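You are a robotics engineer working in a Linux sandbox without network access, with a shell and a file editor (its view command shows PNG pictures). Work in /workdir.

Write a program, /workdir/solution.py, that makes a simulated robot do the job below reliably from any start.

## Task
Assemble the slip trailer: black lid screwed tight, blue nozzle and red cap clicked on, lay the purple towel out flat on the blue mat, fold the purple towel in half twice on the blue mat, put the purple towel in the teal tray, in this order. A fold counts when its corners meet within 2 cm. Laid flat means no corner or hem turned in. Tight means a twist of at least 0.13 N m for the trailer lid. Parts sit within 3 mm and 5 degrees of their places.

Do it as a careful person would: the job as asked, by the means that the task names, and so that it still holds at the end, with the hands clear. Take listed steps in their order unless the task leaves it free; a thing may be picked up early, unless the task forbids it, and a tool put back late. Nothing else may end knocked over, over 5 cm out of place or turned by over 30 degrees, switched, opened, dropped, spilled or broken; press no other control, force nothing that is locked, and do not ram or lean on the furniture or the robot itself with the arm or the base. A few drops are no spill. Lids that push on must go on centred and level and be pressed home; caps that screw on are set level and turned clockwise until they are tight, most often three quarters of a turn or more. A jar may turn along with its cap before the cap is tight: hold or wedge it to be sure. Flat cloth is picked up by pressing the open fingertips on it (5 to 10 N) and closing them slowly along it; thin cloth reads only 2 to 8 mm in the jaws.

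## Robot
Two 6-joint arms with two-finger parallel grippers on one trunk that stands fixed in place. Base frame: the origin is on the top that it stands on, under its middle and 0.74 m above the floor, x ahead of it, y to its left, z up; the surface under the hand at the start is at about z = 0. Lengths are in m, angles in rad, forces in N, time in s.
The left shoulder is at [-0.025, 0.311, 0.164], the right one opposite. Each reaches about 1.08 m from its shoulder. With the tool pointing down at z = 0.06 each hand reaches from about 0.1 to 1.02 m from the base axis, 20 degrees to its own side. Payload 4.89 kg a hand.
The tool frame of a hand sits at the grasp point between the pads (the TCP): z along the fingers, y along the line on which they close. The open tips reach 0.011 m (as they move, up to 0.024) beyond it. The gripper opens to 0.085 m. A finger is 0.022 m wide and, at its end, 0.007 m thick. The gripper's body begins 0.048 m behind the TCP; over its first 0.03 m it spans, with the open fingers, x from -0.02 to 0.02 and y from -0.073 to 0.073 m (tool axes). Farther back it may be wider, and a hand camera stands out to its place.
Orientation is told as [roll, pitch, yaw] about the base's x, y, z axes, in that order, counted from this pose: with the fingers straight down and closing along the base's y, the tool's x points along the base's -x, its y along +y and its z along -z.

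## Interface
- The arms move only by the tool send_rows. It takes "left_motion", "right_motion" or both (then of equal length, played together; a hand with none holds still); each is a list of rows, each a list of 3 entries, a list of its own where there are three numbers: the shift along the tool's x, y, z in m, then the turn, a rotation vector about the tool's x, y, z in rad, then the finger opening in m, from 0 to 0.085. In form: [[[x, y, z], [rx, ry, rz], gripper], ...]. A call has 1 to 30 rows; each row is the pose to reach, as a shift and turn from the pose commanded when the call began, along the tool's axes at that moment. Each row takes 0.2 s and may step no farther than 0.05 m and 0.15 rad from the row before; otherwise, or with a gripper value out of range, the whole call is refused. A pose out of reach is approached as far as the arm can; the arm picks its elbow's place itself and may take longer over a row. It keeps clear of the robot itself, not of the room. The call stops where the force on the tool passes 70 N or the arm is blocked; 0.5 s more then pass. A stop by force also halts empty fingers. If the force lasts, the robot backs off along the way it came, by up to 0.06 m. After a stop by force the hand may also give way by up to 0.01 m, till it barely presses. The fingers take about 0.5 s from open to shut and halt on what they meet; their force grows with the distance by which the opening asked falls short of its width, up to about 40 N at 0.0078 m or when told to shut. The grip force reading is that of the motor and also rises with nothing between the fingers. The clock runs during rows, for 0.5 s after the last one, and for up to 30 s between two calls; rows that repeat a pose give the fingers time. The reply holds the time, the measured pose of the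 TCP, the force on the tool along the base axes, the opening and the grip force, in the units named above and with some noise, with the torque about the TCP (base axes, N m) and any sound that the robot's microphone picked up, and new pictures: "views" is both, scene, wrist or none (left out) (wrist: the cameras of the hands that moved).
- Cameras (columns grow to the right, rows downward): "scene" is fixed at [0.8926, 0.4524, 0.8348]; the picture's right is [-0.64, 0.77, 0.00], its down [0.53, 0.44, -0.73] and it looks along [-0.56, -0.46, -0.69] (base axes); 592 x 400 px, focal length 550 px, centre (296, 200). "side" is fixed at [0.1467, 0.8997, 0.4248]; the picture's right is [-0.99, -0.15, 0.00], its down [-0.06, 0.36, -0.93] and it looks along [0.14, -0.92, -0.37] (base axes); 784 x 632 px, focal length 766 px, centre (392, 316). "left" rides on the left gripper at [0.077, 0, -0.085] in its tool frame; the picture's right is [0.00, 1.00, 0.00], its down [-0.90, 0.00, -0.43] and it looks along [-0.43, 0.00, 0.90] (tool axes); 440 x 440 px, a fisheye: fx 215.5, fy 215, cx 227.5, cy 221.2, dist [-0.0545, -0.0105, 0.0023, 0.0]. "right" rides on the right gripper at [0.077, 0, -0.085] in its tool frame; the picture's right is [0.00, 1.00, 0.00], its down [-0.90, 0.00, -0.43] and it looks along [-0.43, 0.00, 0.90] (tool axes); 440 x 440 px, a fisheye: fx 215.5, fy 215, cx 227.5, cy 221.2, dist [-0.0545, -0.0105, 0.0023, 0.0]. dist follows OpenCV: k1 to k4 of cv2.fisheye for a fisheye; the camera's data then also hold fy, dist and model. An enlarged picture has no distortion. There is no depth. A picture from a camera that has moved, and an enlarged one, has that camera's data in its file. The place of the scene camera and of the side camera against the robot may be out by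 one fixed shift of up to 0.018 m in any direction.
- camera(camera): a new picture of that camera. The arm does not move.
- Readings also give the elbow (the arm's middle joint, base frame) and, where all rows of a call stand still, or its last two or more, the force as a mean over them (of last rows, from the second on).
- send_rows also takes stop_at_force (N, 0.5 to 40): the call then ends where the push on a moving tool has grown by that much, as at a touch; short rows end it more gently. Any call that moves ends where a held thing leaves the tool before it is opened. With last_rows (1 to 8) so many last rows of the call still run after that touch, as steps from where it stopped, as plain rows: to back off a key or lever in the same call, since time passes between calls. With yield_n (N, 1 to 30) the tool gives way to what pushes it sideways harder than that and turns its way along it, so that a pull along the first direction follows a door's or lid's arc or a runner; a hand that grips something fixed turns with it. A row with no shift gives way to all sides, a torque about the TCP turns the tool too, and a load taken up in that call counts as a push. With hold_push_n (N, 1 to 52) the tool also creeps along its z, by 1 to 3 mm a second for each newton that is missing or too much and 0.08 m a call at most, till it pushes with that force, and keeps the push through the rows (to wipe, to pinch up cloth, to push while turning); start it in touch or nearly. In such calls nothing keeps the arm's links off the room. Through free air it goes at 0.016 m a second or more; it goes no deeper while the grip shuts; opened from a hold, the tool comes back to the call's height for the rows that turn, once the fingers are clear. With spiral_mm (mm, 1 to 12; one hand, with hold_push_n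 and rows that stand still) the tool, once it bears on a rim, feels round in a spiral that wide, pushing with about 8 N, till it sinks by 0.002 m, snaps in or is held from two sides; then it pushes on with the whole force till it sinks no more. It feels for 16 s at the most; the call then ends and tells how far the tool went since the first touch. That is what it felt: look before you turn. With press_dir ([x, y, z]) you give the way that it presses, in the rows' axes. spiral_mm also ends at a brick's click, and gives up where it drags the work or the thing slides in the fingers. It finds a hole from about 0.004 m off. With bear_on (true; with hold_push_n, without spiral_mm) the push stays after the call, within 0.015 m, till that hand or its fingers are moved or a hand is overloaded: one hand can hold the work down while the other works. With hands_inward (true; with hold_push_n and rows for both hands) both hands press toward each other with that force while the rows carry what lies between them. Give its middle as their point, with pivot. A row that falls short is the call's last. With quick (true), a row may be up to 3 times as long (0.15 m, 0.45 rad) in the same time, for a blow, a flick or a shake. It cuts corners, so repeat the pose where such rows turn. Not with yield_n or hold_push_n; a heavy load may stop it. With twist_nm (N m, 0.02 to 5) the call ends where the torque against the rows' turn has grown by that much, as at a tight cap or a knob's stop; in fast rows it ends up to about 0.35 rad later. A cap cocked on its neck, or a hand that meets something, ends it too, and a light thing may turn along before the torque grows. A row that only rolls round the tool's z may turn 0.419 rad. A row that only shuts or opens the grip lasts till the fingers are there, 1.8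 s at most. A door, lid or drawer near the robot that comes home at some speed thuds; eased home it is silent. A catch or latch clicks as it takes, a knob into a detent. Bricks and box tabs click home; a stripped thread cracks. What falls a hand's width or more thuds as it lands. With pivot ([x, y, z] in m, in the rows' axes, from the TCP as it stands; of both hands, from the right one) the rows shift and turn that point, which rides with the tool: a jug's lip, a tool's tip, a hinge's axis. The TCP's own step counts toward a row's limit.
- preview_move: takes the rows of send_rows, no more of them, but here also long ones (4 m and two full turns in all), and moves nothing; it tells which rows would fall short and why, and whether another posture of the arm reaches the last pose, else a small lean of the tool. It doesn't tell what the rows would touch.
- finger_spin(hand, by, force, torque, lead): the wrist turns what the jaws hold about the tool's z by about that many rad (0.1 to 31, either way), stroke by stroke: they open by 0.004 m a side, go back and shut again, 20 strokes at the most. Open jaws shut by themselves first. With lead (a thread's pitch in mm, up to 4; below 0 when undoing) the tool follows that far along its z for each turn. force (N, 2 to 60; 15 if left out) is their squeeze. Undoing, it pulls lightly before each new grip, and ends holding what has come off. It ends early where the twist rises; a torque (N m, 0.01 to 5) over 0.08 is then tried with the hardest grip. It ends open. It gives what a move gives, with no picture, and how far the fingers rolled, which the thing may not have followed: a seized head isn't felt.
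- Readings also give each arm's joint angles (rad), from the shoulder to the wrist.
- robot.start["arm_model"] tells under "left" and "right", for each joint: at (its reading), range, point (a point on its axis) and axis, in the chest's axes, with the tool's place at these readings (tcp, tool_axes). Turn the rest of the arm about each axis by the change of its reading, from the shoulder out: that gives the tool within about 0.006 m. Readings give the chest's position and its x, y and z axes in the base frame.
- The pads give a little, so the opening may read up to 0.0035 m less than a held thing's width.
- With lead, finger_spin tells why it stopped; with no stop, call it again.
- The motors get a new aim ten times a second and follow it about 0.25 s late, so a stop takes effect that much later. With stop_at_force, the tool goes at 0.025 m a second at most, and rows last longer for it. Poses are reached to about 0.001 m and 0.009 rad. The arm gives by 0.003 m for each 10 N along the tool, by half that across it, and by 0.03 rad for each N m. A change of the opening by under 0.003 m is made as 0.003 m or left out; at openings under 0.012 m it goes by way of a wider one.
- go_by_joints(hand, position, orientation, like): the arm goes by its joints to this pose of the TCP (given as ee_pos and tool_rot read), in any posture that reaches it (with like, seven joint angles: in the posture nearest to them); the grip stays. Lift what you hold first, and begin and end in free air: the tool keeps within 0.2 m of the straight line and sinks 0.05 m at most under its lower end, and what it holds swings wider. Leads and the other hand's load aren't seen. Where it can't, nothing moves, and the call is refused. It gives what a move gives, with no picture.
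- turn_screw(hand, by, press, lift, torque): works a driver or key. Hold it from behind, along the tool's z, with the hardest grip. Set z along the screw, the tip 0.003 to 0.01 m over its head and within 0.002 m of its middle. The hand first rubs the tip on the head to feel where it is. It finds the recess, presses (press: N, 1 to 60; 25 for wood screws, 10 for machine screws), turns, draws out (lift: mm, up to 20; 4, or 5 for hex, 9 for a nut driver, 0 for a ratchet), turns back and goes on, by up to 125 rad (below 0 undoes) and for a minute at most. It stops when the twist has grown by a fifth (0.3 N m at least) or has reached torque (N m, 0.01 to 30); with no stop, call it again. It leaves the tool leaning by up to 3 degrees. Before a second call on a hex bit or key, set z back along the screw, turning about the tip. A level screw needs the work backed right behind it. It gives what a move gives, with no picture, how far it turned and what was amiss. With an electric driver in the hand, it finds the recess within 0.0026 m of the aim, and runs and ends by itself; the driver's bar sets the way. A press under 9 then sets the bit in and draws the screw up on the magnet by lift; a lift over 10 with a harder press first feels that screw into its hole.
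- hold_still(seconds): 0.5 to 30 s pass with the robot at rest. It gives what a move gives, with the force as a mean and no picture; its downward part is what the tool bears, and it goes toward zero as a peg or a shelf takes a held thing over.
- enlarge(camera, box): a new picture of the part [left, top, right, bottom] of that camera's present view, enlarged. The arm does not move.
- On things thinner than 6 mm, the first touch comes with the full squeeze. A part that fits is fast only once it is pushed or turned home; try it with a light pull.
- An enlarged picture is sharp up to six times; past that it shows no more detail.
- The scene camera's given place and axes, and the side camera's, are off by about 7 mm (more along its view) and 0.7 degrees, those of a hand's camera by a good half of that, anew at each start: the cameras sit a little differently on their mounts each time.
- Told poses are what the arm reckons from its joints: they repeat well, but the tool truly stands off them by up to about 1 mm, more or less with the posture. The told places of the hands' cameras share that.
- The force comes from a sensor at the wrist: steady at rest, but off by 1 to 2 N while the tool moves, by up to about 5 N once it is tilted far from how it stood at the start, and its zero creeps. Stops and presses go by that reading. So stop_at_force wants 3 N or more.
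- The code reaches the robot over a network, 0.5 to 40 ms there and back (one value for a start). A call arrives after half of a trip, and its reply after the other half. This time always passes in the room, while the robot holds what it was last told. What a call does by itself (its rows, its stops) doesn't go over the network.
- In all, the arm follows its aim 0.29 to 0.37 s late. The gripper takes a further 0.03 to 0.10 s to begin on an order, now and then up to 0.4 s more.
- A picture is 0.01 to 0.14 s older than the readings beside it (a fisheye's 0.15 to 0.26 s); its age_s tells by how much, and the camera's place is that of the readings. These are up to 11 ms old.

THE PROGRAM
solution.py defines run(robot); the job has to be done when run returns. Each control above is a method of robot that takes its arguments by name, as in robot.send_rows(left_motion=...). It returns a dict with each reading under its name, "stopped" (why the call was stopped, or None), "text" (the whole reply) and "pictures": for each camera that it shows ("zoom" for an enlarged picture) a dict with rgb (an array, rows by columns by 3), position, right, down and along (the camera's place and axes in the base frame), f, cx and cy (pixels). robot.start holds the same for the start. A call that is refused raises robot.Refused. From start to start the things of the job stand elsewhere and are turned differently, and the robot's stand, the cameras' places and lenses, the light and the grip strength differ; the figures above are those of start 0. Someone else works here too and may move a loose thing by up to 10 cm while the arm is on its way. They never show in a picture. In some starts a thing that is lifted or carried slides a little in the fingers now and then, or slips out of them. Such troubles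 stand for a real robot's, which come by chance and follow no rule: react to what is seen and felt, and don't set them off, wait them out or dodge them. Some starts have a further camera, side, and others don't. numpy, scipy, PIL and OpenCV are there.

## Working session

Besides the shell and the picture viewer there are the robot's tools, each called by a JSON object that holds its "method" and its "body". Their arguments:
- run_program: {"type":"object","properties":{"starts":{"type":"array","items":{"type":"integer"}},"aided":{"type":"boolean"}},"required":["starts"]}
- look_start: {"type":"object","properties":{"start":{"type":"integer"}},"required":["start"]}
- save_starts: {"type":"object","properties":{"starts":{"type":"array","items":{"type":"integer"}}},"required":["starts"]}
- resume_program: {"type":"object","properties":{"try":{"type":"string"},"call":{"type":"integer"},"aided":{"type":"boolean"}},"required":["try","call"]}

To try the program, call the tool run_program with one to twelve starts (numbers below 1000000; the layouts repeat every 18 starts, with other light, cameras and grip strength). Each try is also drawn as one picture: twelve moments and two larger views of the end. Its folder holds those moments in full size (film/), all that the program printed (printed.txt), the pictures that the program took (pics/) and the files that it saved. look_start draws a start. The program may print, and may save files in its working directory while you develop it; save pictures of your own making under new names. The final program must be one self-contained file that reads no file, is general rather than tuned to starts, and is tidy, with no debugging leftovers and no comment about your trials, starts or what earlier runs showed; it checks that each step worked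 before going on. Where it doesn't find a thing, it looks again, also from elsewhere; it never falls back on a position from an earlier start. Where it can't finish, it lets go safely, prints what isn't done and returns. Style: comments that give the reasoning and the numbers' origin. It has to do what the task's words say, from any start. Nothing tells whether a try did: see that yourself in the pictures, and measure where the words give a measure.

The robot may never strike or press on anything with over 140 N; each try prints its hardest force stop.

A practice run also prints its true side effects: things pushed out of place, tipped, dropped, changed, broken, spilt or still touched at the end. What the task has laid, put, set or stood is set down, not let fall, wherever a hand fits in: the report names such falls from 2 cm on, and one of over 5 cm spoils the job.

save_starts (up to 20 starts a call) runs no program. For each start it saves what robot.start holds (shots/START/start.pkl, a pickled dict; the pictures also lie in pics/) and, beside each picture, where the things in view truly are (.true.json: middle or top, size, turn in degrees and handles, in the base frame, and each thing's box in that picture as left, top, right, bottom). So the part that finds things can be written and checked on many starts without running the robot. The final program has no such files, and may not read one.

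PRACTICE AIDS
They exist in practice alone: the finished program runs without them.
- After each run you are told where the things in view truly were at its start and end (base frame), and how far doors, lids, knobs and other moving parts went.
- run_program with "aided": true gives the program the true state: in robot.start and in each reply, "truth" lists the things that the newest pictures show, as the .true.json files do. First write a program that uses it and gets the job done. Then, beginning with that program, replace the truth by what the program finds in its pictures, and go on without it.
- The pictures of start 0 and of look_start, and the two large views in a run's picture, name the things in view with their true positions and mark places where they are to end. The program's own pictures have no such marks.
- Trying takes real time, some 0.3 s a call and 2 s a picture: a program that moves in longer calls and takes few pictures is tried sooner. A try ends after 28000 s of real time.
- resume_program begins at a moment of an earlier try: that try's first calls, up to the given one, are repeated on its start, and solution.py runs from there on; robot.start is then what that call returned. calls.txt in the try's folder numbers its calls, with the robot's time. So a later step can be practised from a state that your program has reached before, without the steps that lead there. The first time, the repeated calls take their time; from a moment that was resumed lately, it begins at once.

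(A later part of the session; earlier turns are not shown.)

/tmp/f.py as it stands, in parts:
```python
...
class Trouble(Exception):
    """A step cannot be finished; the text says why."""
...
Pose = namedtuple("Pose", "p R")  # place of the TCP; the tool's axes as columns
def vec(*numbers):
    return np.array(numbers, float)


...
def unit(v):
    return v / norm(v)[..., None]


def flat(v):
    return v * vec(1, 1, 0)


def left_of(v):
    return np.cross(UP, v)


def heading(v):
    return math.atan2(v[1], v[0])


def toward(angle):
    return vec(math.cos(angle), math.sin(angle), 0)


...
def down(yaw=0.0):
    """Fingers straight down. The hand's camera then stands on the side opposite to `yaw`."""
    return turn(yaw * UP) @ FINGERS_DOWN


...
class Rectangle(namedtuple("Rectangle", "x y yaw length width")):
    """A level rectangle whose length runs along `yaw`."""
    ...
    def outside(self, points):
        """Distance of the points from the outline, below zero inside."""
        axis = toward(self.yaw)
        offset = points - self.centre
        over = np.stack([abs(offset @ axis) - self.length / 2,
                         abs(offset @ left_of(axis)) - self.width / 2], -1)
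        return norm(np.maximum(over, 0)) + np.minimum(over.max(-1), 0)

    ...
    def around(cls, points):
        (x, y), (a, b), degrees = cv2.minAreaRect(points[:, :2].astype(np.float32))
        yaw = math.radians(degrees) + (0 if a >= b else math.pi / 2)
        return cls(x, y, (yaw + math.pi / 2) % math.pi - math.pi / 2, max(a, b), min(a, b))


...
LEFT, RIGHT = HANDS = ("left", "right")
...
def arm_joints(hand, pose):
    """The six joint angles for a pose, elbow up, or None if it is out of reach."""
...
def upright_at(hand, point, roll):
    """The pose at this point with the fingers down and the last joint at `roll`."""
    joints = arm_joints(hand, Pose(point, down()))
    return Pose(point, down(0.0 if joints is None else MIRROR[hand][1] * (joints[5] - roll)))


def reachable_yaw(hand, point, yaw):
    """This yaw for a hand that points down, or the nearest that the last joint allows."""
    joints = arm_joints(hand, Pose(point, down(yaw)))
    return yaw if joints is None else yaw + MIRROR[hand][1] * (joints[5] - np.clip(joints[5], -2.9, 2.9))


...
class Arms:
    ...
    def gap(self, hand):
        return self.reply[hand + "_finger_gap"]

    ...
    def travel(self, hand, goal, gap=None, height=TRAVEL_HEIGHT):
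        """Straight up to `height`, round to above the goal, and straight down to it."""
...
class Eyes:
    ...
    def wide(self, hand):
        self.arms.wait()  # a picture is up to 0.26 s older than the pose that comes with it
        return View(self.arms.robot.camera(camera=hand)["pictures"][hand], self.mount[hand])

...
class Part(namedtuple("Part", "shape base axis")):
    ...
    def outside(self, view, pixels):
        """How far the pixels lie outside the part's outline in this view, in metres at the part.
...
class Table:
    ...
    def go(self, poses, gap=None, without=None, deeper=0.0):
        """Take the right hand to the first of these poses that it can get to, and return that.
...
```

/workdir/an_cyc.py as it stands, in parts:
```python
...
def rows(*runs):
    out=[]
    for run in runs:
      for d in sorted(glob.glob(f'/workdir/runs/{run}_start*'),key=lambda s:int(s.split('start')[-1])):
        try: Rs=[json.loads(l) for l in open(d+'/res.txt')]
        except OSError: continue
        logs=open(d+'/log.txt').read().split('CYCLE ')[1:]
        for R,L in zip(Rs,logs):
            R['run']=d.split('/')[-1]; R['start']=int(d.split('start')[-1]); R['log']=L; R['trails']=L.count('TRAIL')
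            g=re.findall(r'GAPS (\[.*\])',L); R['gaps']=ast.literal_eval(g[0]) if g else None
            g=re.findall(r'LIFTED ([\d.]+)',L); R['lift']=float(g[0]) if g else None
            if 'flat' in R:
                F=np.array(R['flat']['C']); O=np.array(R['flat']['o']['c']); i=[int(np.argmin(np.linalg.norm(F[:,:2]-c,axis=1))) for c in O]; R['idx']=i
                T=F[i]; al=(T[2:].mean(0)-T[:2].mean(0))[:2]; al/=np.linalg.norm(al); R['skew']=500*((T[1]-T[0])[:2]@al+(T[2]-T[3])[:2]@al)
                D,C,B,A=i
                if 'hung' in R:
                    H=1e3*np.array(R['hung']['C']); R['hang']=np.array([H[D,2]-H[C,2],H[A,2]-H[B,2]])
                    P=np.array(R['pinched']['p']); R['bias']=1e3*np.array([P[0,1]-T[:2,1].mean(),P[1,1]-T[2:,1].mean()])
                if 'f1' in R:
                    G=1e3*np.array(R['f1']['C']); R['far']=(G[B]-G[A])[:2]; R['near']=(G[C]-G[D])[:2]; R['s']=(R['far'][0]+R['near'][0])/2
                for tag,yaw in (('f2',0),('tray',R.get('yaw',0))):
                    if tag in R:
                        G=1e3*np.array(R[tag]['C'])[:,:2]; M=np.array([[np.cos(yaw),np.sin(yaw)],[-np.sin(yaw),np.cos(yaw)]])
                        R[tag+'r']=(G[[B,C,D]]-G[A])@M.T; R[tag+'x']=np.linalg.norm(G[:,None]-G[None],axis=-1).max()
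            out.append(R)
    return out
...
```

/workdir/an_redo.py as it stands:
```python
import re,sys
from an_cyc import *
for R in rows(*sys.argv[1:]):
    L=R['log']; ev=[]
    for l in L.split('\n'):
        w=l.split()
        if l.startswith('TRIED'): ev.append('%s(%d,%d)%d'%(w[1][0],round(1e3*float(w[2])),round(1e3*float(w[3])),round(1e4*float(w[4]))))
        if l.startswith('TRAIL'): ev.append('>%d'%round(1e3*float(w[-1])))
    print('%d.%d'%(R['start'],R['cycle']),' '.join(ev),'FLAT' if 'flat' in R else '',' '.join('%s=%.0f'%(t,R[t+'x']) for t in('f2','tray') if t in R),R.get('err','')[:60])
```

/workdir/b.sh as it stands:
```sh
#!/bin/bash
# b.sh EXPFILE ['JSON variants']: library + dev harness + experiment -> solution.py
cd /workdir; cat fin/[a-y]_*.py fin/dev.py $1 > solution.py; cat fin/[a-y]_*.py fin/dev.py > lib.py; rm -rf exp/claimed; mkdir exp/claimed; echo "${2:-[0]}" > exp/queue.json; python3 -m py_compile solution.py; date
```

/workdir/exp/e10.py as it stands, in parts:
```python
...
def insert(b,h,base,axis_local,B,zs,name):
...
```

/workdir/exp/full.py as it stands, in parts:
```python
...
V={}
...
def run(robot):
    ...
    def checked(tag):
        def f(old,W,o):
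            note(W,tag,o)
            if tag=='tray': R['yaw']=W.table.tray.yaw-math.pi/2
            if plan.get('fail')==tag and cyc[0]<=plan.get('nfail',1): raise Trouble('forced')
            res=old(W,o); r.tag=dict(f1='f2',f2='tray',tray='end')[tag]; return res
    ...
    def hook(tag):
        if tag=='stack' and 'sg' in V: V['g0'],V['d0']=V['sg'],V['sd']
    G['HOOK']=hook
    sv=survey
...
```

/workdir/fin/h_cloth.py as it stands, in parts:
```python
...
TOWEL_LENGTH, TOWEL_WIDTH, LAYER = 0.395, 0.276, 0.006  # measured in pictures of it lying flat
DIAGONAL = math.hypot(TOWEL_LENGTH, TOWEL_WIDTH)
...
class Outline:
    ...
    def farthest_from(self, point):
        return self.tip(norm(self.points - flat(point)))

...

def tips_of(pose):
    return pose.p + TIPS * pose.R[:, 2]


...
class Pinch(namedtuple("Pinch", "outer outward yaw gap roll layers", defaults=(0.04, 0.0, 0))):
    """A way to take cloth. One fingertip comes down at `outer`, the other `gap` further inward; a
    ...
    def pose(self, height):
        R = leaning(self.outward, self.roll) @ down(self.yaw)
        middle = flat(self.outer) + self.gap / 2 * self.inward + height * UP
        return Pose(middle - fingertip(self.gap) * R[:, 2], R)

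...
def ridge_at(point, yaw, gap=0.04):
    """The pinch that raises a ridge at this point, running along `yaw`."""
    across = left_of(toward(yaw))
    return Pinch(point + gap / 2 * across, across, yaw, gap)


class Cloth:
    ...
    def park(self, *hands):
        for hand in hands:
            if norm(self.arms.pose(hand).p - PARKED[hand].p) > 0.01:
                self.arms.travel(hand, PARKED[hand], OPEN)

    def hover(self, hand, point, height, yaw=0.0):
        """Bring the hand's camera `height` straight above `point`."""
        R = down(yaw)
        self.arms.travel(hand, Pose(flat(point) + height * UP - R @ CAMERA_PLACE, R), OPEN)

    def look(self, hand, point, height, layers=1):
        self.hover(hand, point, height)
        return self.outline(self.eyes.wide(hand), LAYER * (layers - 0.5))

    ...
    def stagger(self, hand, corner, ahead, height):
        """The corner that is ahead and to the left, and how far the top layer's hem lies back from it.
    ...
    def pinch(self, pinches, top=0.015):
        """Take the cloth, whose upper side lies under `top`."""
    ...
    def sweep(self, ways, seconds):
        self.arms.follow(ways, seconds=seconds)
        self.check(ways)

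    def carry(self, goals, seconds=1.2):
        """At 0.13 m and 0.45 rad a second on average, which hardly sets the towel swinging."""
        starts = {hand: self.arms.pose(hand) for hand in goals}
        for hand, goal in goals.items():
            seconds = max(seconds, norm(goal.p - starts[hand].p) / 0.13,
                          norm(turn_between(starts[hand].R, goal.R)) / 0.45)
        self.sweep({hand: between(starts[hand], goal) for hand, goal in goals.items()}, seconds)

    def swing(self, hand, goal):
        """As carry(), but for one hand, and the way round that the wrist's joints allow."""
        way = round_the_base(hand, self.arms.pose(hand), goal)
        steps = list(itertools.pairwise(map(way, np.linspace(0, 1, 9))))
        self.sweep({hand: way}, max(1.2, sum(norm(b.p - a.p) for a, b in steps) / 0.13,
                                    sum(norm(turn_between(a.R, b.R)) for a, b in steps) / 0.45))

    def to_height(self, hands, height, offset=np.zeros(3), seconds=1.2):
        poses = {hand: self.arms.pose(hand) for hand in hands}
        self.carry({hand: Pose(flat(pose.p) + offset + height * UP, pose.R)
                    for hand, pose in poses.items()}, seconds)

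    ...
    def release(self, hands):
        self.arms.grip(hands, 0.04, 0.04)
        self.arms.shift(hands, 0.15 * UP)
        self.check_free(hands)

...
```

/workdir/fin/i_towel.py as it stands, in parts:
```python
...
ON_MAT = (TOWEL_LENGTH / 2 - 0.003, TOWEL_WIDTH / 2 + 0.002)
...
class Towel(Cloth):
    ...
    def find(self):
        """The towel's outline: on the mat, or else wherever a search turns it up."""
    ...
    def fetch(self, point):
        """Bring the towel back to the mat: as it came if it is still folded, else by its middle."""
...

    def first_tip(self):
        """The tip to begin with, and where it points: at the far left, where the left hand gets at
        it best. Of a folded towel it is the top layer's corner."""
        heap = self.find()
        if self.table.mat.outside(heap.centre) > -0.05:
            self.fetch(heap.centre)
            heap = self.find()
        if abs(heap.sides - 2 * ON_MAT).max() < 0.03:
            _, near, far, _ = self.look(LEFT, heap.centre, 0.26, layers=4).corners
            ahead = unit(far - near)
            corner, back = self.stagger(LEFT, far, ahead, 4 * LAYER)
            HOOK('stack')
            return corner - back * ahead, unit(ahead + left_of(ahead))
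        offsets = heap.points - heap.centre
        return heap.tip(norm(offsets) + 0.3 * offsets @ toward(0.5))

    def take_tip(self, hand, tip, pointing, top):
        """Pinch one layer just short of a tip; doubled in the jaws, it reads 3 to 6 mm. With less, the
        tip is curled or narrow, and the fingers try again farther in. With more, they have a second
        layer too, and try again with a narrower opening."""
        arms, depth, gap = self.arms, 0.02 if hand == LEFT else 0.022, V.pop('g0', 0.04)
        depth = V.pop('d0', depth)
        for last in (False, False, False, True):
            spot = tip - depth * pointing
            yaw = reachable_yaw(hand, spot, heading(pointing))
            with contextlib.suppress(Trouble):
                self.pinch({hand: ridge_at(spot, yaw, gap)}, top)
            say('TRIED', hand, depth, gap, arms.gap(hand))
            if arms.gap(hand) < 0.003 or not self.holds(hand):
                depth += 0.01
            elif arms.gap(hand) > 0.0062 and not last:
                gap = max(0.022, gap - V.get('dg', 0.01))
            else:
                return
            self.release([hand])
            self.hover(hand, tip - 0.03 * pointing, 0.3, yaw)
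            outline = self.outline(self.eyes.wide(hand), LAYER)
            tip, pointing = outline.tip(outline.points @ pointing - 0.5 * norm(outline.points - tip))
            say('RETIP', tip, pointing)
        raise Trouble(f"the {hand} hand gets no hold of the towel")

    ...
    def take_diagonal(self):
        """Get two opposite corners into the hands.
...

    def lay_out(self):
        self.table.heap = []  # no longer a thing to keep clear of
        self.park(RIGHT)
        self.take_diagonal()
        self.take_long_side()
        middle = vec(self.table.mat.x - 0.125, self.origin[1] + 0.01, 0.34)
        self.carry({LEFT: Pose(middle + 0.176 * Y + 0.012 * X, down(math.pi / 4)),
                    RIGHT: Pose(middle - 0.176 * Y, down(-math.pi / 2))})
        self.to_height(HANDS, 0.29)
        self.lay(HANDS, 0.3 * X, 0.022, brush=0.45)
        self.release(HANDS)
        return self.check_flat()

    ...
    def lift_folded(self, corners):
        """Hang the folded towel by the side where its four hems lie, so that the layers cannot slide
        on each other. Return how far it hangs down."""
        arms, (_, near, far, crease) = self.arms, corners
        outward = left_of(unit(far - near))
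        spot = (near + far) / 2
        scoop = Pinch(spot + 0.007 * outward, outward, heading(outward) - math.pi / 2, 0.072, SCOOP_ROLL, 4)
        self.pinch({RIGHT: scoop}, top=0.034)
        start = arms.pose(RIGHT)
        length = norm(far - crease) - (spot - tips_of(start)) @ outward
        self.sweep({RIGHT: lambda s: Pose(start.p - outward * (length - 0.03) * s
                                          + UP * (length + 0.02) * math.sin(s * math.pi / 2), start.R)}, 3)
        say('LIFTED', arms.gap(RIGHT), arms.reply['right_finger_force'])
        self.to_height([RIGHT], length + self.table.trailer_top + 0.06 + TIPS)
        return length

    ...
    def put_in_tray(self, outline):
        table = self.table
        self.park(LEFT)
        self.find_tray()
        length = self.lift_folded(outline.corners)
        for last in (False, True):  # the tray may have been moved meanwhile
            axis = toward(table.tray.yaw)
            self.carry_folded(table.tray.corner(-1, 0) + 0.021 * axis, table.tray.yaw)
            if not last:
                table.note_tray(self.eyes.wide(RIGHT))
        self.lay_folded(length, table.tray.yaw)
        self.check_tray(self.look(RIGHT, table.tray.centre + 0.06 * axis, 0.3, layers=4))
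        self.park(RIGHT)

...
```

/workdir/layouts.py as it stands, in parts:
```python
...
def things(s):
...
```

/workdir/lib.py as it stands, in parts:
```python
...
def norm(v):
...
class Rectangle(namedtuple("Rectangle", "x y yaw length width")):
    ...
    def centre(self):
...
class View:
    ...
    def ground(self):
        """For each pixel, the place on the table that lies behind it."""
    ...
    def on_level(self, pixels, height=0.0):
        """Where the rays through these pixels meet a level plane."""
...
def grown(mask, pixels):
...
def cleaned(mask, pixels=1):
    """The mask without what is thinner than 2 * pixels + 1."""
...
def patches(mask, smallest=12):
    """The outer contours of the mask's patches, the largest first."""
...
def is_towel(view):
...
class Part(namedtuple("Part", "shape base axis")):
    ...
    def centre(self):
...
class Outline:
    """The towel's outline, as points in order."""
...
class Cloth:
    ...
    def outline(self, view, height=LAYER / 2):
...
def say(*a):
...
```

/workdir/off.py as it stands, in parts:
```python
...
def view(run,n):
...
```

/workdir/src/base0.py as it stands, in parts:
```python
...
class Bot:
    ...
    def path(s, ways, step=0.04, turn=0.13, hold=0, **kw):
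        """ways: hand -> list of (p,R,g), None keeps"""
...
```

View /workdir/v/m.png

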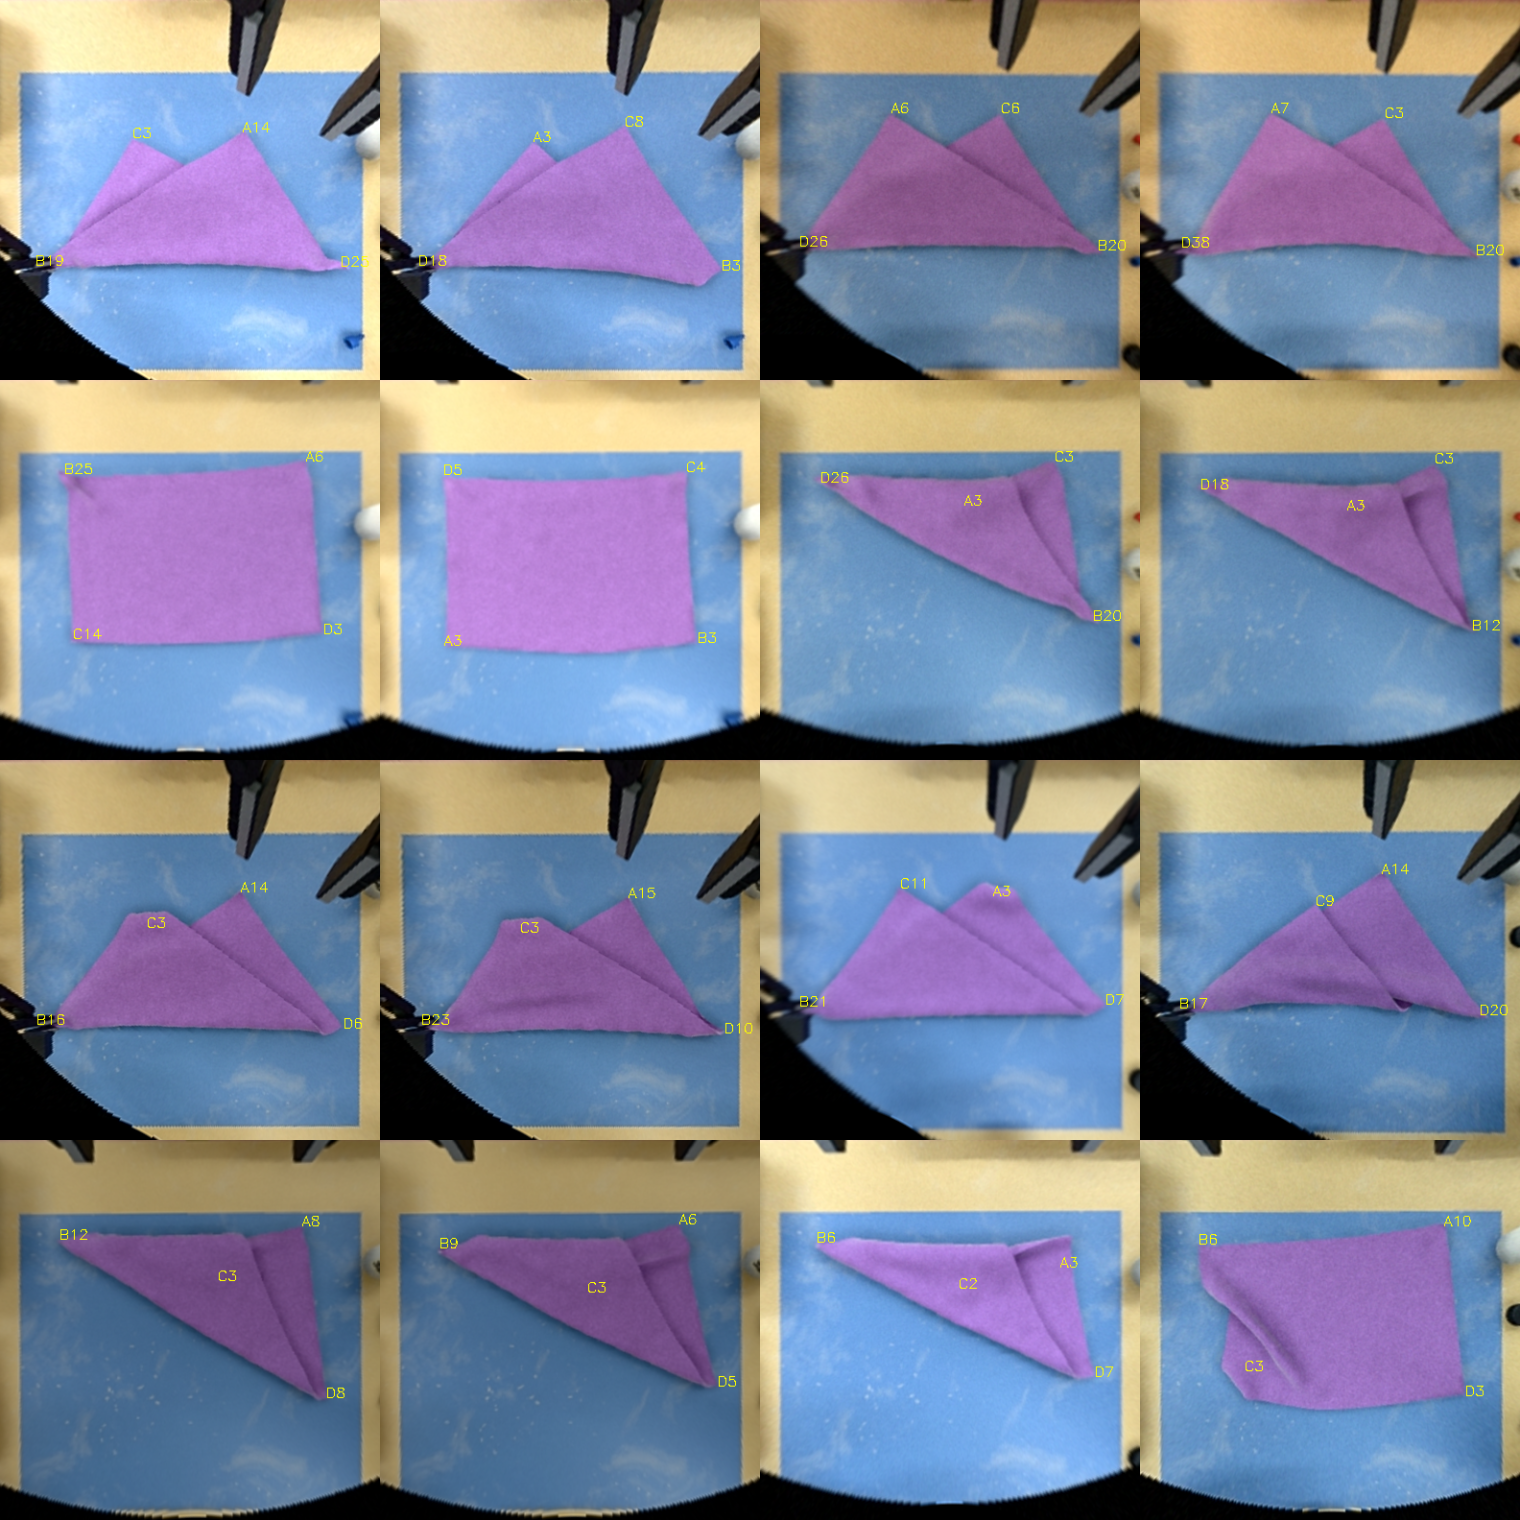

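```bash
cd /workdir && python3 an_cyc.py 083 | grep -v forced | grep " i" | cut -c1-150; python3 - <<'E'
import sys; sys.path.insert(0,'/workdir')
from an_cyc import *
for R in rows('083','077'):
    if 'flat' in R and (R['cycle'] or R['start']<110):
        F=np.array(R['flat']['C'])[:,:2]*1e3; n=np.linalg.norm
        print(R['start'],R['cycle'],R['idx'],'k%d'%R['skew'],'DC %d CB %d BA %d AD %d | DB %d CA %d'%(n(F[0]-F[1]),n(F[1]-F[2]),n(F[2]-F[3]),n(F[3]-F[0]),n(F[0]-F[2]),n(F[1]-F[3])))
E
```

```text
144.1 0.026,0.018 t1 st15.0,17.0 i2301 o0.97 k9 |g44,44 s9 ov-2,-6 |10,13,-1/-6,-2,-1=14 |4,7,-10/-1,5,9=17 L136 
145.1 0.032,0.018 t2 flat@228 a move ended early (stopped in row 5 (right hand): the held thing left the tool; the commanded pose is now the measured 
145.2 0.026,0.018 t1 flat@296 a corner of the towel is not where it should be
145.3 0.032,0.018 t2 flat@367 a corner of the towel is not where it should be
146.1 0.032,0.028 t1 st15.4,17.0 i2301 o0.99 k13 |g39,43 s10 ov0,2 |11,16,0/1,4,0=16 |8,12,-3/0,7,7=16 L125 
147.1 0.032,0.018 t1 i2301 o0.98 k13 |g44,44 s10 ov-5,-5 |12,94,80/-5,-142,-147=170 f2@271 the corners of the second fold do not meet
147.3 0.032,0.028 t1 st23.5,None i2301 o0.97 k8 |g44,40 s8 ov-1,0 |6,14,-10/0,-3,-5=24 f2@461 the corners of the second fold do not meet
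148.1 0.026,0.028 t3 flat@239 a corner of the towel is not where it should be
148.2 0.026,0.018 t1 flat@290 a corner of the towel is not where it should be
148.3 0.026,0.018 t1 flat@347 a corner of the towel is not where it should be
149.1 0.026,0.028 t1 st15.4,17.4 i2301 o0.97 k13 |g45,45 s8 ov-1,-2 |7,13,-1/-2,-1,-1=14 |-6,3,-13/10,15,16=21 L125 
151.1 0.026,0.028 t1 flat@179 a move ended early (stopped in row 5 (left hand): the held thing left the tool; the commanded pose is now the measured o
151.3 0.032,0.028 t1 i0123 o0.96 k-11 |g43,41 s-12 ov58,-15 f1@472 the corners of the first fold do not meet
153.2 0.026,0.018 t1 flat@384 a corner of the towel is not where it should be
153.3 0.032,0.018 t1 flat@435 a corner of the towel is not where it should be
154.1 0.026,0.028 t1 st16.0,19.5 i2301 o0.98 k13 |g45,45 s10 ov0,-1 |9,16,1/-1,-3,-7=16 |7,16,-2/-3,-7,-4=18 L141 
155.1 0.032,0.028 t1 st15.4,18.0 i2301 o0.97 k12 |g43,43 s8 ov5,-2 |9,15,-1/-1,-2,-6=16 |5,11,-6/-1,3,4=17 L120 
156.1 0.026,0.028 t1 st17.0,19.5 i2301 o0.99 k8 |g41,43 s8 ov-3,4 |7,13,-3/4,1,4=16 |7,12,-7/2,4,7=19 L128 
157.3 0.032,0.018 t1 st16.0,18.5 i0123 o1.00 k13 |g48,44 s11 ov-1,1 |11,14,-3/1,0,2=17 |7,10,-8/2,2,5=18 L133 
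144 1 [2, 3, 0, 1] k9 DC 383 CB 271 BA 399 AD 269 | DB 480 CA 469
146 1 [2, 3, 0, 1] k13 DC 384 CB 275 BA 398 AD 271 | DB 484 CA 469
147 1 [2, 3, 0, 1] k13 DC 382 CB 272 BA 397 AD 264 | DB 480 CA 465
147 3 [2, 3, 0, 1] k8 DC 375 CB 270 BA 397 AD 257 | DB 472 CA 463
149 1 [2, 3, 0, 1] k13 DC 382 CB 272 BA 398 AD 265 | DB 481 CA 466
151 3 [0, 1, 2, 3] k-11 DC 366 CB 274 BA 385 AD 265 | DB 455 CA 469
154 1 [2, 3, 0, 1] k13 DC 382 CB 274 BA 398 AD 269 | DB 482 CA 467
155 1 [2, 3, 0, 1] k12 DC 381 CB 273 BA 399 AD 270 | DB 482 CA 468
156 1 [2, 3, 0, 1] k8 DC 381 CB 271 BA 399 AD 272 | DB 480 CA 470
157 3 [0, 1, 2, 3] k13 DC 398 CB 270 BA 384 AD 275 | DB 484 CA 468
108 0 [0, 1, 2, 3] k18 DC 395 CB 265 BA 385 AD 270 | DB 483 CA 462
108 1 [2, 3, 0, 1] k9 DC 380 CB 274 BA 398 AD 271 | DB 480 CA 470
109 0 [0, 1, 2, 3] k13 DC 397 CB 268 BA 386 AD 272 | DB 483 CA 468
109 2 [2, 3, 0, 1] k9 DC 380 CB 271 BA 396 AD 269 | DB 478 CA 467
110 2 [0, 1, 2, 3] k16 DC 399 CB 273 BA 382 AD 274 | DB 486 CA 467
113 1 [2, 3, 0, 1] k8 DC 378 CB 271 BA 399 AD 267 | DB 477 CA 467
114 1 [2, 3, 0, 1] k9 DC 381 CB 274 BA 398 AD 260 | DB 477 CA 466
114 2 [0, 1, 2, 3] k7 DC 397 CB 264 BA 374 AD 271 | DB 473 CA 465
117 1 [2, 3, 0, 1] k8 DC 380 CB 271 BA 396 AD 268 | DB 477 CA 468
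118 1 [2, 3, 0, 1] k6 DC 378 CB 271 BA 398 AD 266 | DB 475 CA 468
118 2 [0, 1, 2, 3] k4 DC 395 CB 273 BA 387 AD 270 | DB 479 CA 474
```

```bash
cd /workdir && cat > /tmp/a.py <<'E'
from off import *
import re,os
def ns(run):
    L=open(f'/workdir/runs/{run}/log.txt').read().split('\n'); out=[]; last=None; cyc=-1
    for i,l in enumerate(L):
        if l.startswith('CYCLE'): cyc+=1
        m=re.match(r'(\d+) camera',l)
        if m: last=int(m[1])
        if l.startswith('PEAK'):
            rest='\n'.join(L[i:]).split('CYCLE')[0]; out.append((cyc,last,'TRUTH flat' in rest))
    return out
def hemside(view,outline):
    green=np.log(view.rgb[...,1].astype(np.float32)+10)
    dark=cv2.GaussianBlur(green,(0,0),3)-cv2.GaussianBlur(green,(0,0),1)
    within=~grown(~is_towel(view),7)&(norm(view.ground-outline.centre)<0.25)
    dark=np.where(within,dark,-1)
    best=np.argsort(dark,axis=None)[-60:]
    P=view.ground.reshape(-1,3)[best]
    return np.median(P[:,1])-outline.centre[1],np.median(dark.ravel()[best]),(P[:,1]>outline.centre[1]).mean()
res=[]
for d in sorted(glob.glob('/workdir/runs/0[78][01367]_start*')):
    run=d.split('/')[-1]
    if not os.path.exists(d+'/res.txt'): continue
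    for cyc,n,ok in ns(run):
        try: v=view(run,n)
        except Exception as e: continue
        o=Outline(v.on_level(patches(cleaned(is_towel(v),1),300)[0],0.006)); y,s,sh=hemside(v,o)
        res.append((run,cyc,ok,y,s,sh))
print('first',' '.join('%d/%d'%(1e3*r[3],100*r[5]) for r in res if r[1]==0)); print('strength',min(r[4] for r in res),np.median([r[4] for r in res]))
for ok in (True,False): print(ok,' '.join('%s.%d:%d/%d'%(r[0][9:],r[1],1e3*r[3],100*r[5]) for r in res if r[1] and r[2]==ok))
E
./py /tmp/a.py
```

```text
first 135/100 136/100 124/100 147/100 142/100 116/100 139/100 132/100 139/100 130/100 131/100 141/100 133/100 137/100 129/100 128/100 145/100 119/100 139/100 127/100 116/100 137/100 108/100 140/100 138/100 143/100 140/100 143/100 112/100 142/100 135/100 132/100 131/100 125/100 142/100 137/100 110/100 128/100 134/100 147/100 132/100 136/100 141/100 132/100 133/100 125/100 123/100 140/100 138/100 133/100 131/100 117/100 131/100 134/100 133/100 133/100 131/100 144/100 109/100
strength 0.02409935 0.090171814
True 108.1:-12/43 109.2:144/100 110.2:182/100 113.1:129/100 114.1:120/100 114.2:131/78 117.1:72/78 118.1:-150/0 118.2:164/100 144.1:119/100 146.1:111/100 147.1:113/100 147.3:110/100 149.1:93/100 151.3:115/100 154.1:110/100 155.1:120/100 156.1:57/95 157.3:107/100
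False 111.2:-48/1 119.1:-122/0 119.2:-130/0 145.2:-100/0 145.3:-100/0 148.1:-53/0 148.2:-97/0 148.3:-75/1 151.2:-45/0 153.1:-44/0 153.2:-76/0 153.3:-104/0 157.2:-23/13
```

```bash
cd /workdir && cat > /tmp/ed.py <<'E'
p='/workdir/fin/i_towel.py'; s=open(p).read()
def rep(a,b):
    global s
    assert s.count(a)==1,(s.count(a),a); s=s.replace(a,b)
a=s.index('    def first_tip('); b=s.index('    def lay_out(')
s=s[:a]+'''    def first_tip(self):
        """The tip to begin with: at the far left, where the left hand gets at it best. Of a folded
        towel it is the top layer's corner, and jaws opened to 28 mm gather that layer alone."""
        heap = self.find()
        if self.table.mat.outside(heap.centre) > -0.05:
            self.fetch(heap.centre)
            heap = self.find()
        if abs(heap.sides - 2 * ON_MAT).max() < 0.03:
            _, near, far, _ = self.look(LEFT, heap.centre, 0.26, layers=4).corners
            ahead = unit(far - near)
            corner, back = self.stagger(LEFT, far, ahead, 4 * LAYER)
            return corner - back * ahead, unit(ahead + left_of(ahead)), 0.028
        offsets = heap.points - heap.centre
        folded = heap.area > 0.85 * np.prod(Rectangle.around(heap.points)[3:])
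        return *heap.tip(norm(offsets) + 0.3 * offsets @ toward(0.5)), 0.028 if folded else 0.04

    def take_tip(self, hand, tip, pointing, gap=0.04):
        """Pinch the cloth a finger's width short of a tip. If that is curled or narrow and the
        fingers come up with less than a doubled layer (4 mm), they try again farther in."""
        depths, top = ((0.02, 0.028, 0.04), 0.04) if hand == LEFT else ((0.022, 0.035, 0.05), 0.015)
        for depth in depths:
            spot = tip - depth * pointing
            yaw = reachable_yaw(hand, spot, heading(pointing))
            with contextlib.suppress(Trouble):
                self.pinch({hand: ridge_at(spot, yaw, gap)}, top)
                say('TRIED', hand, depth, gap, self.arms.gap(hand))
                if self.arms.gap(hand) > 0.003:
                    return
            self.release([hand])
            self.hover(hand, tip - 0.03 * pointing, 0.3, yaw)
            outline = self.outline(self.eyes.wide(hand), LAYER)
            tip, pointing = outline.tip(outline.points @ pointing - 0.5 * norm(outline.points - tip))
            say('RETIP', tip, pointing)
        raise Trouble(f"the {hand} hand gets no hold of the towel")

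    def trail(self):
        """Let the towel hang from the left hand and draw it out over the mat. Return the tip that
        then trails behind, and where it points."""
        arms, origin = self.arms, self.origin
        high = origin + vec(-0.06, 0.03, 0.52)
        self.swing(LEFT, upright_at(LEFT, high, arm_joints(LEFT, arms.pose(LEFT))[5]))
        self.swing(LEFT, Pose(origin + vec(0, -0.15, 0.52), down(math.pi / 2)))
        self.to_height([LEFT], 0.47)
        start = arms.pose(LEFT)
        self.sweep({LEFT: lambda s: Pose(start.p + vec(0, 0.39 * s, -0.36 * s**1.2), start.R)}, 4)
        arms.travel(RIGHT, Pose(origin + vec(0, -0.16, 0.25), down(-math.pi / 2)), 0.04)
        return self.outline(self.eyes.wide(RIGHT)).farthest_from(arms.pose(LEFT).p)

    def lay_diagonal(self):
        """Lay the towel down, folded along the diagonal between the hands, and free the right hand."""
        arms, origin = self.arms, self.origin
        self.carry({LEFT: Pose(origin + vec(0.17, 0.22, 0.3), down(math.pi / 2)),
                    RIGHT: Pose(origin + vec(0.17, -0.215, 0.3), down(-math.pi / 2))})
        self.to_height(HANDS, 0.235)
        self.to_height(HANDS, 0.035, -0.24 * X, seconds=3)
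        self.release([RIGHT])
        arms.travel(RIGHT, Pose(origin + vec(0.05, -0.08, 0.25), down(-0.5)), 0.04)
        return self.eyes.wide(RIGHT)

    def take_peak(self, outline):
        """The right hand takes the corner that shares a long side with the left hand's."""
        held = flat(self.arms.pose(LEFT).p) + 0.02 * Y
        expected = held + TOWEL_LENGTH / DIAGONAL * vec(TOWEL_WIDTH, -TOWEL_LENGTH, 0)
        near = norm(outline.points - expected) < 0.08
        if not near.any():
            raise Trouble("the towel shows no third corner")
        peak, _ = outline.tip(np.where(near, outline.points @ toward(-0.2), -1))
        hem = unit(peak - held)
        say('PEAK', peak, expected, norm(peak - held))
        # A ridge along the hem springs flat again when it is let go.
        spot = peak - 0.014 * hem - 0.006 * left_of(hem)
        self.pinch({RIGHT: Pinch(spot, left_of(hem), heading(hem), layers=1)})

    def take_long_side(self):
        """Get the two corners of a long side into the hands.

        Whatever point the towel hangs by, its lowest point is a corner. If that lies a whole
        diagonal away, less the cloth in the jaws and what the drape takes, the hand has a corner
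        too. If not, it starts anew with the one found. Laid down by its diagonal, the towel shows
        its two other corners as peaks. It only falls open if it is lifted by the upper one; where
        that is the left one, the hand starts anew with it, which turns the two about."""
        tip = self.first_tip()
        for _ in range(6):
            say('TIP', tip)
            self.take_tip(LEFT, *tip)
            tip = self.trail()
            say('TRAIL', tip, norm(tip[0] - tips_of(self.arms.pose(LEFT))))
            if norm(tip[0] - tips_of(self.arms.pose(LEFT))) > DIAGONAL - 0.075:
                self.take_tip(RIGHT, *tip)
                view = self.lay_diagonal()
                outline = self.outline(view, LAYER)
                say('HEM', upper_hem(view, outline)[1] - outline.centre[1])
                if upper_hem(view, outline)[1] > outline.centre[1] - 0.02:
                    return self.take_peak(outline)
                tip = outline.tip(outline.points @ toward(0.35))
            else:
                self.to_height([LEFT], 0.04, 0.03 * Y)
            self.release([LEFT])
            self.park(RIGHT)
        raise Trouble("no corner of the towel was found")

'''+s[b:]
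rep("        self.take_diagonal()\n","")
rep("        spot = (near + far) / 2\n","        spot = far - V.get('cpos', 74) * 1e-3 * unit(far - near)\n")
rep("table.tray.corner(-1, 0) + 0.021 * axis,","table.tray.corner(-1, 0) + 0.021 * axis + 0.005 * left_of(axis),")
open(p,'w').write(s)
p='/workdir/fin/h_cloth.py'; s=open(p).read()
rep('''def tips_of(pose):''','''def upper_hem(view, outline):
    """A point on the hem that runs across the towel, where it casts a thin shadow on the layer below."""
    light = np.log(view.rgb[..., 1].astype(np.float32) + 10)
    shadow = cv2.GaussianBlur(light, (0, 0), 3) - cv2.GaussianBlur(light, (0, 0), 1)
    within = ~grown(~is_towel(view), 7) & (norm(view.ground - outline.centre) < DIAGONAL / 2)
    return np.median(view.ground[within][np.argsort(shadow[within])[-60:]], axis=0)


def tips_of(pose):''')
open(p,'w').write(s)
p='/workdir/an_redo.py'; s=open(p).read()
rep("        if l.startswith('TRAIL')","        if l.startswith('HEM'): ev.append('H%d'%round(1e3*float(w[-1])))\n        if l.startswith('TRAIL')")
open(p,'w').write(s)
E
python3 /tmp/ed.py; sed -n '/def lift_folded/,/def put_in_tray/p' fin/i_towel.py | head -5; python3 mkfinal.py /tmp/f.py; python3 lint.py /tmp/f.py 130; ./b.sh exp/full.py '[{"towel":1}]'; grep -n "PEAK" runs/083_start148/log.txt | head -3; grep -n -E "CYCLE" runs/083_start148/log.txt; grep -E "^(19[0-9]|24[0-9]) " runs/083_start148/log.txt | cut -c1-90 | tail -12; sed -n '240,250p' runs/083_start148/calls.txt | cut -c1-120; cat exp/h2.py | head -30
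```

```text
    def lift_folded(self, corners):
        """Hang the folded towel by the side where its four hems lie, so that the layers cannot slide
        on each other. Return how far it hangs down."""
        arms, (_, near, far, crease) = self.arms, corners
        outward = left_of(unit(far - near))
2038 lines []
unused arg mat 547
unused arg mat 552
unused arg mat 557
unused local width 965
undefined set()
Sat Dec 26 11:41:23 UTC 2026
68:PEAK [ 0.5399 -0.004   0.    ] [ 0.5563 -0.0056  0.    ] 0.3844564753882771
276:PEAK [ 0.5389 -0.0017  0.    ] [ 0.5567 -0.0058  0.    ] 0.38162368202115743
345:PEAK [ 0.5311 -0.005   0.    ] [ 0.5562 -0.006   0.    ] 0.3803310386537213
26:CYCLE 0 {'sg': 0.032, 'sd': 0.028}
176:CYCLE 1 {'sg': 0.026, 'sd': 0.028}
304:CYCLE 2 {'sg': 0.026, 'sd': 0.018}
373:CYCLE 3 {'sg': 0.026, 'sd': 0.018}
196 l t 397.0 [0.4878, -0.0202, 0.1426] [0.004, 0.002, -1.295] F [-0.5, -0.1, -0.2] T [-0.
197 l t 398.9 [0.488, -0.0215, 0.0626] [0.004, 0.002, -1.295] F [-0.5, 0.0, -0.2] T [-0.01
198 l t 401.8 [0.4885, -0.0219, 0.0266] [0.004, 0.002, -1.295] F [-1.1, 0.6, 1.4] T [-0.05
199 l t 405.4 [0.4886, -0.0223, 0.027] [0.002, -0.005, -1.293] F [-0.6, 0.3, 8.8] T [-0.07
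241 l t 494.2 [0.5069, 0.0788, 0.2948] [-0.005, -0.004, 0.0] F [-0.9, 0.3, -0.8] T [-0.05,
242 l t 498.5 [0.3805, 0.5497, 0.3527] [0.0, -0.003, 0.0] F [-0.7, -0.1, 0.1] T [0.01, -0.
243 r t 500.2 [0.4489, -0.4993, 0.3302] [0.0, -0.007, 0.0] F [1.4, 0.1, -1.4] T [-0.02, 0.
244 l t 504.5 [0.4467, 0.0787, 0.3154] [0.002, -0.003, 0.0] F [-0.7, 0.2, -0.1] T [-0.01, 
246 camera {'camera': 'left'} flat
247 l t 509.1 [0.5645, 0.2661, 0.1992] [0.002, -0.003, 1.248] F [-1.2, -0.3, 0.2] T [0.06,
248 l t 510.2 [0.5649, 0.2664, 0.1435] [0.002, -0.003, 1.248] F [-1.0, 0.2, 0.3] T [-0.01,
249 l t 512.1 [0.5647, 0.2664, 0.0621] [0.002, -0.003, 1.248] F [-0.9, 0.1, 0.0] T [-0.02,
240 492.7 s hold_still
241 494.2 s send_rows
242 498.5 s send_rows
243 500.2 s send_rows
244 504.5 s send_rows
245 505.6 s hold_still
246 505.6 s camera
247 509.1 s send_rows
248 510.2 s send_rows
249 512.1 s send_rows
250 515.2 s send_rows
V={}
def run(robot):
    r=Spy(robot); plan=claim(); arms=Arms(r); T=Table(arms,Eyes(arms)); restore(T,plan['run']); W=Towel(T)
    arms.opening[RIGHT]=plan.get('gap',16)*1e-3
    if plan.get('gap',16)!=16: arms.grip([RIGHT],*[arms.opening[RIGHT]]*2)
    axis=toward(T.tray.yaw)
    try:
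        W.carry_folded(T.tray.corner(-1,0)+(0.021+plan.get('far',0))*axis-0.012*left_of(axis),T.tray.yaw)
        print('held',arms.gap(RIGHT),arms.reply['right_finger_force']); arms.wait(2); print('held',arms.gap(RIGHT),arms.reply['right_finger_force'])
    except Trouble as t: print(t,arms.pose(RIGHT).p)
```

```bash
cd /workdir && python3 - <<'E'
p='/workdir/exp/full.py'; s=open(p).read()
s=s.replace("        if tag=='stack' and 'sg' in V: V['g0'],V['d0']=V['sg'],V['sd']\n","        if plan.get('fail')==tag and cyc[0]<=plan.get('nfail',1): raise Trouble('forced '+tag)\n").replace("raise Trouble('forced')","raise Trouble('forced '+tag)")
open(p,'w').write(s)
import json
P=[{"towel":1,"tries":4,"fail":f} for f in ['f2','f1','hung','hung']*3]
open('/tmp/q.json','w').write(json.dumps(P))
E
./b.sh exp/full.py "$(cat /tmp/q.json)"
```

```text
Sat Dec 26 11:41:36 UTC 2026
```

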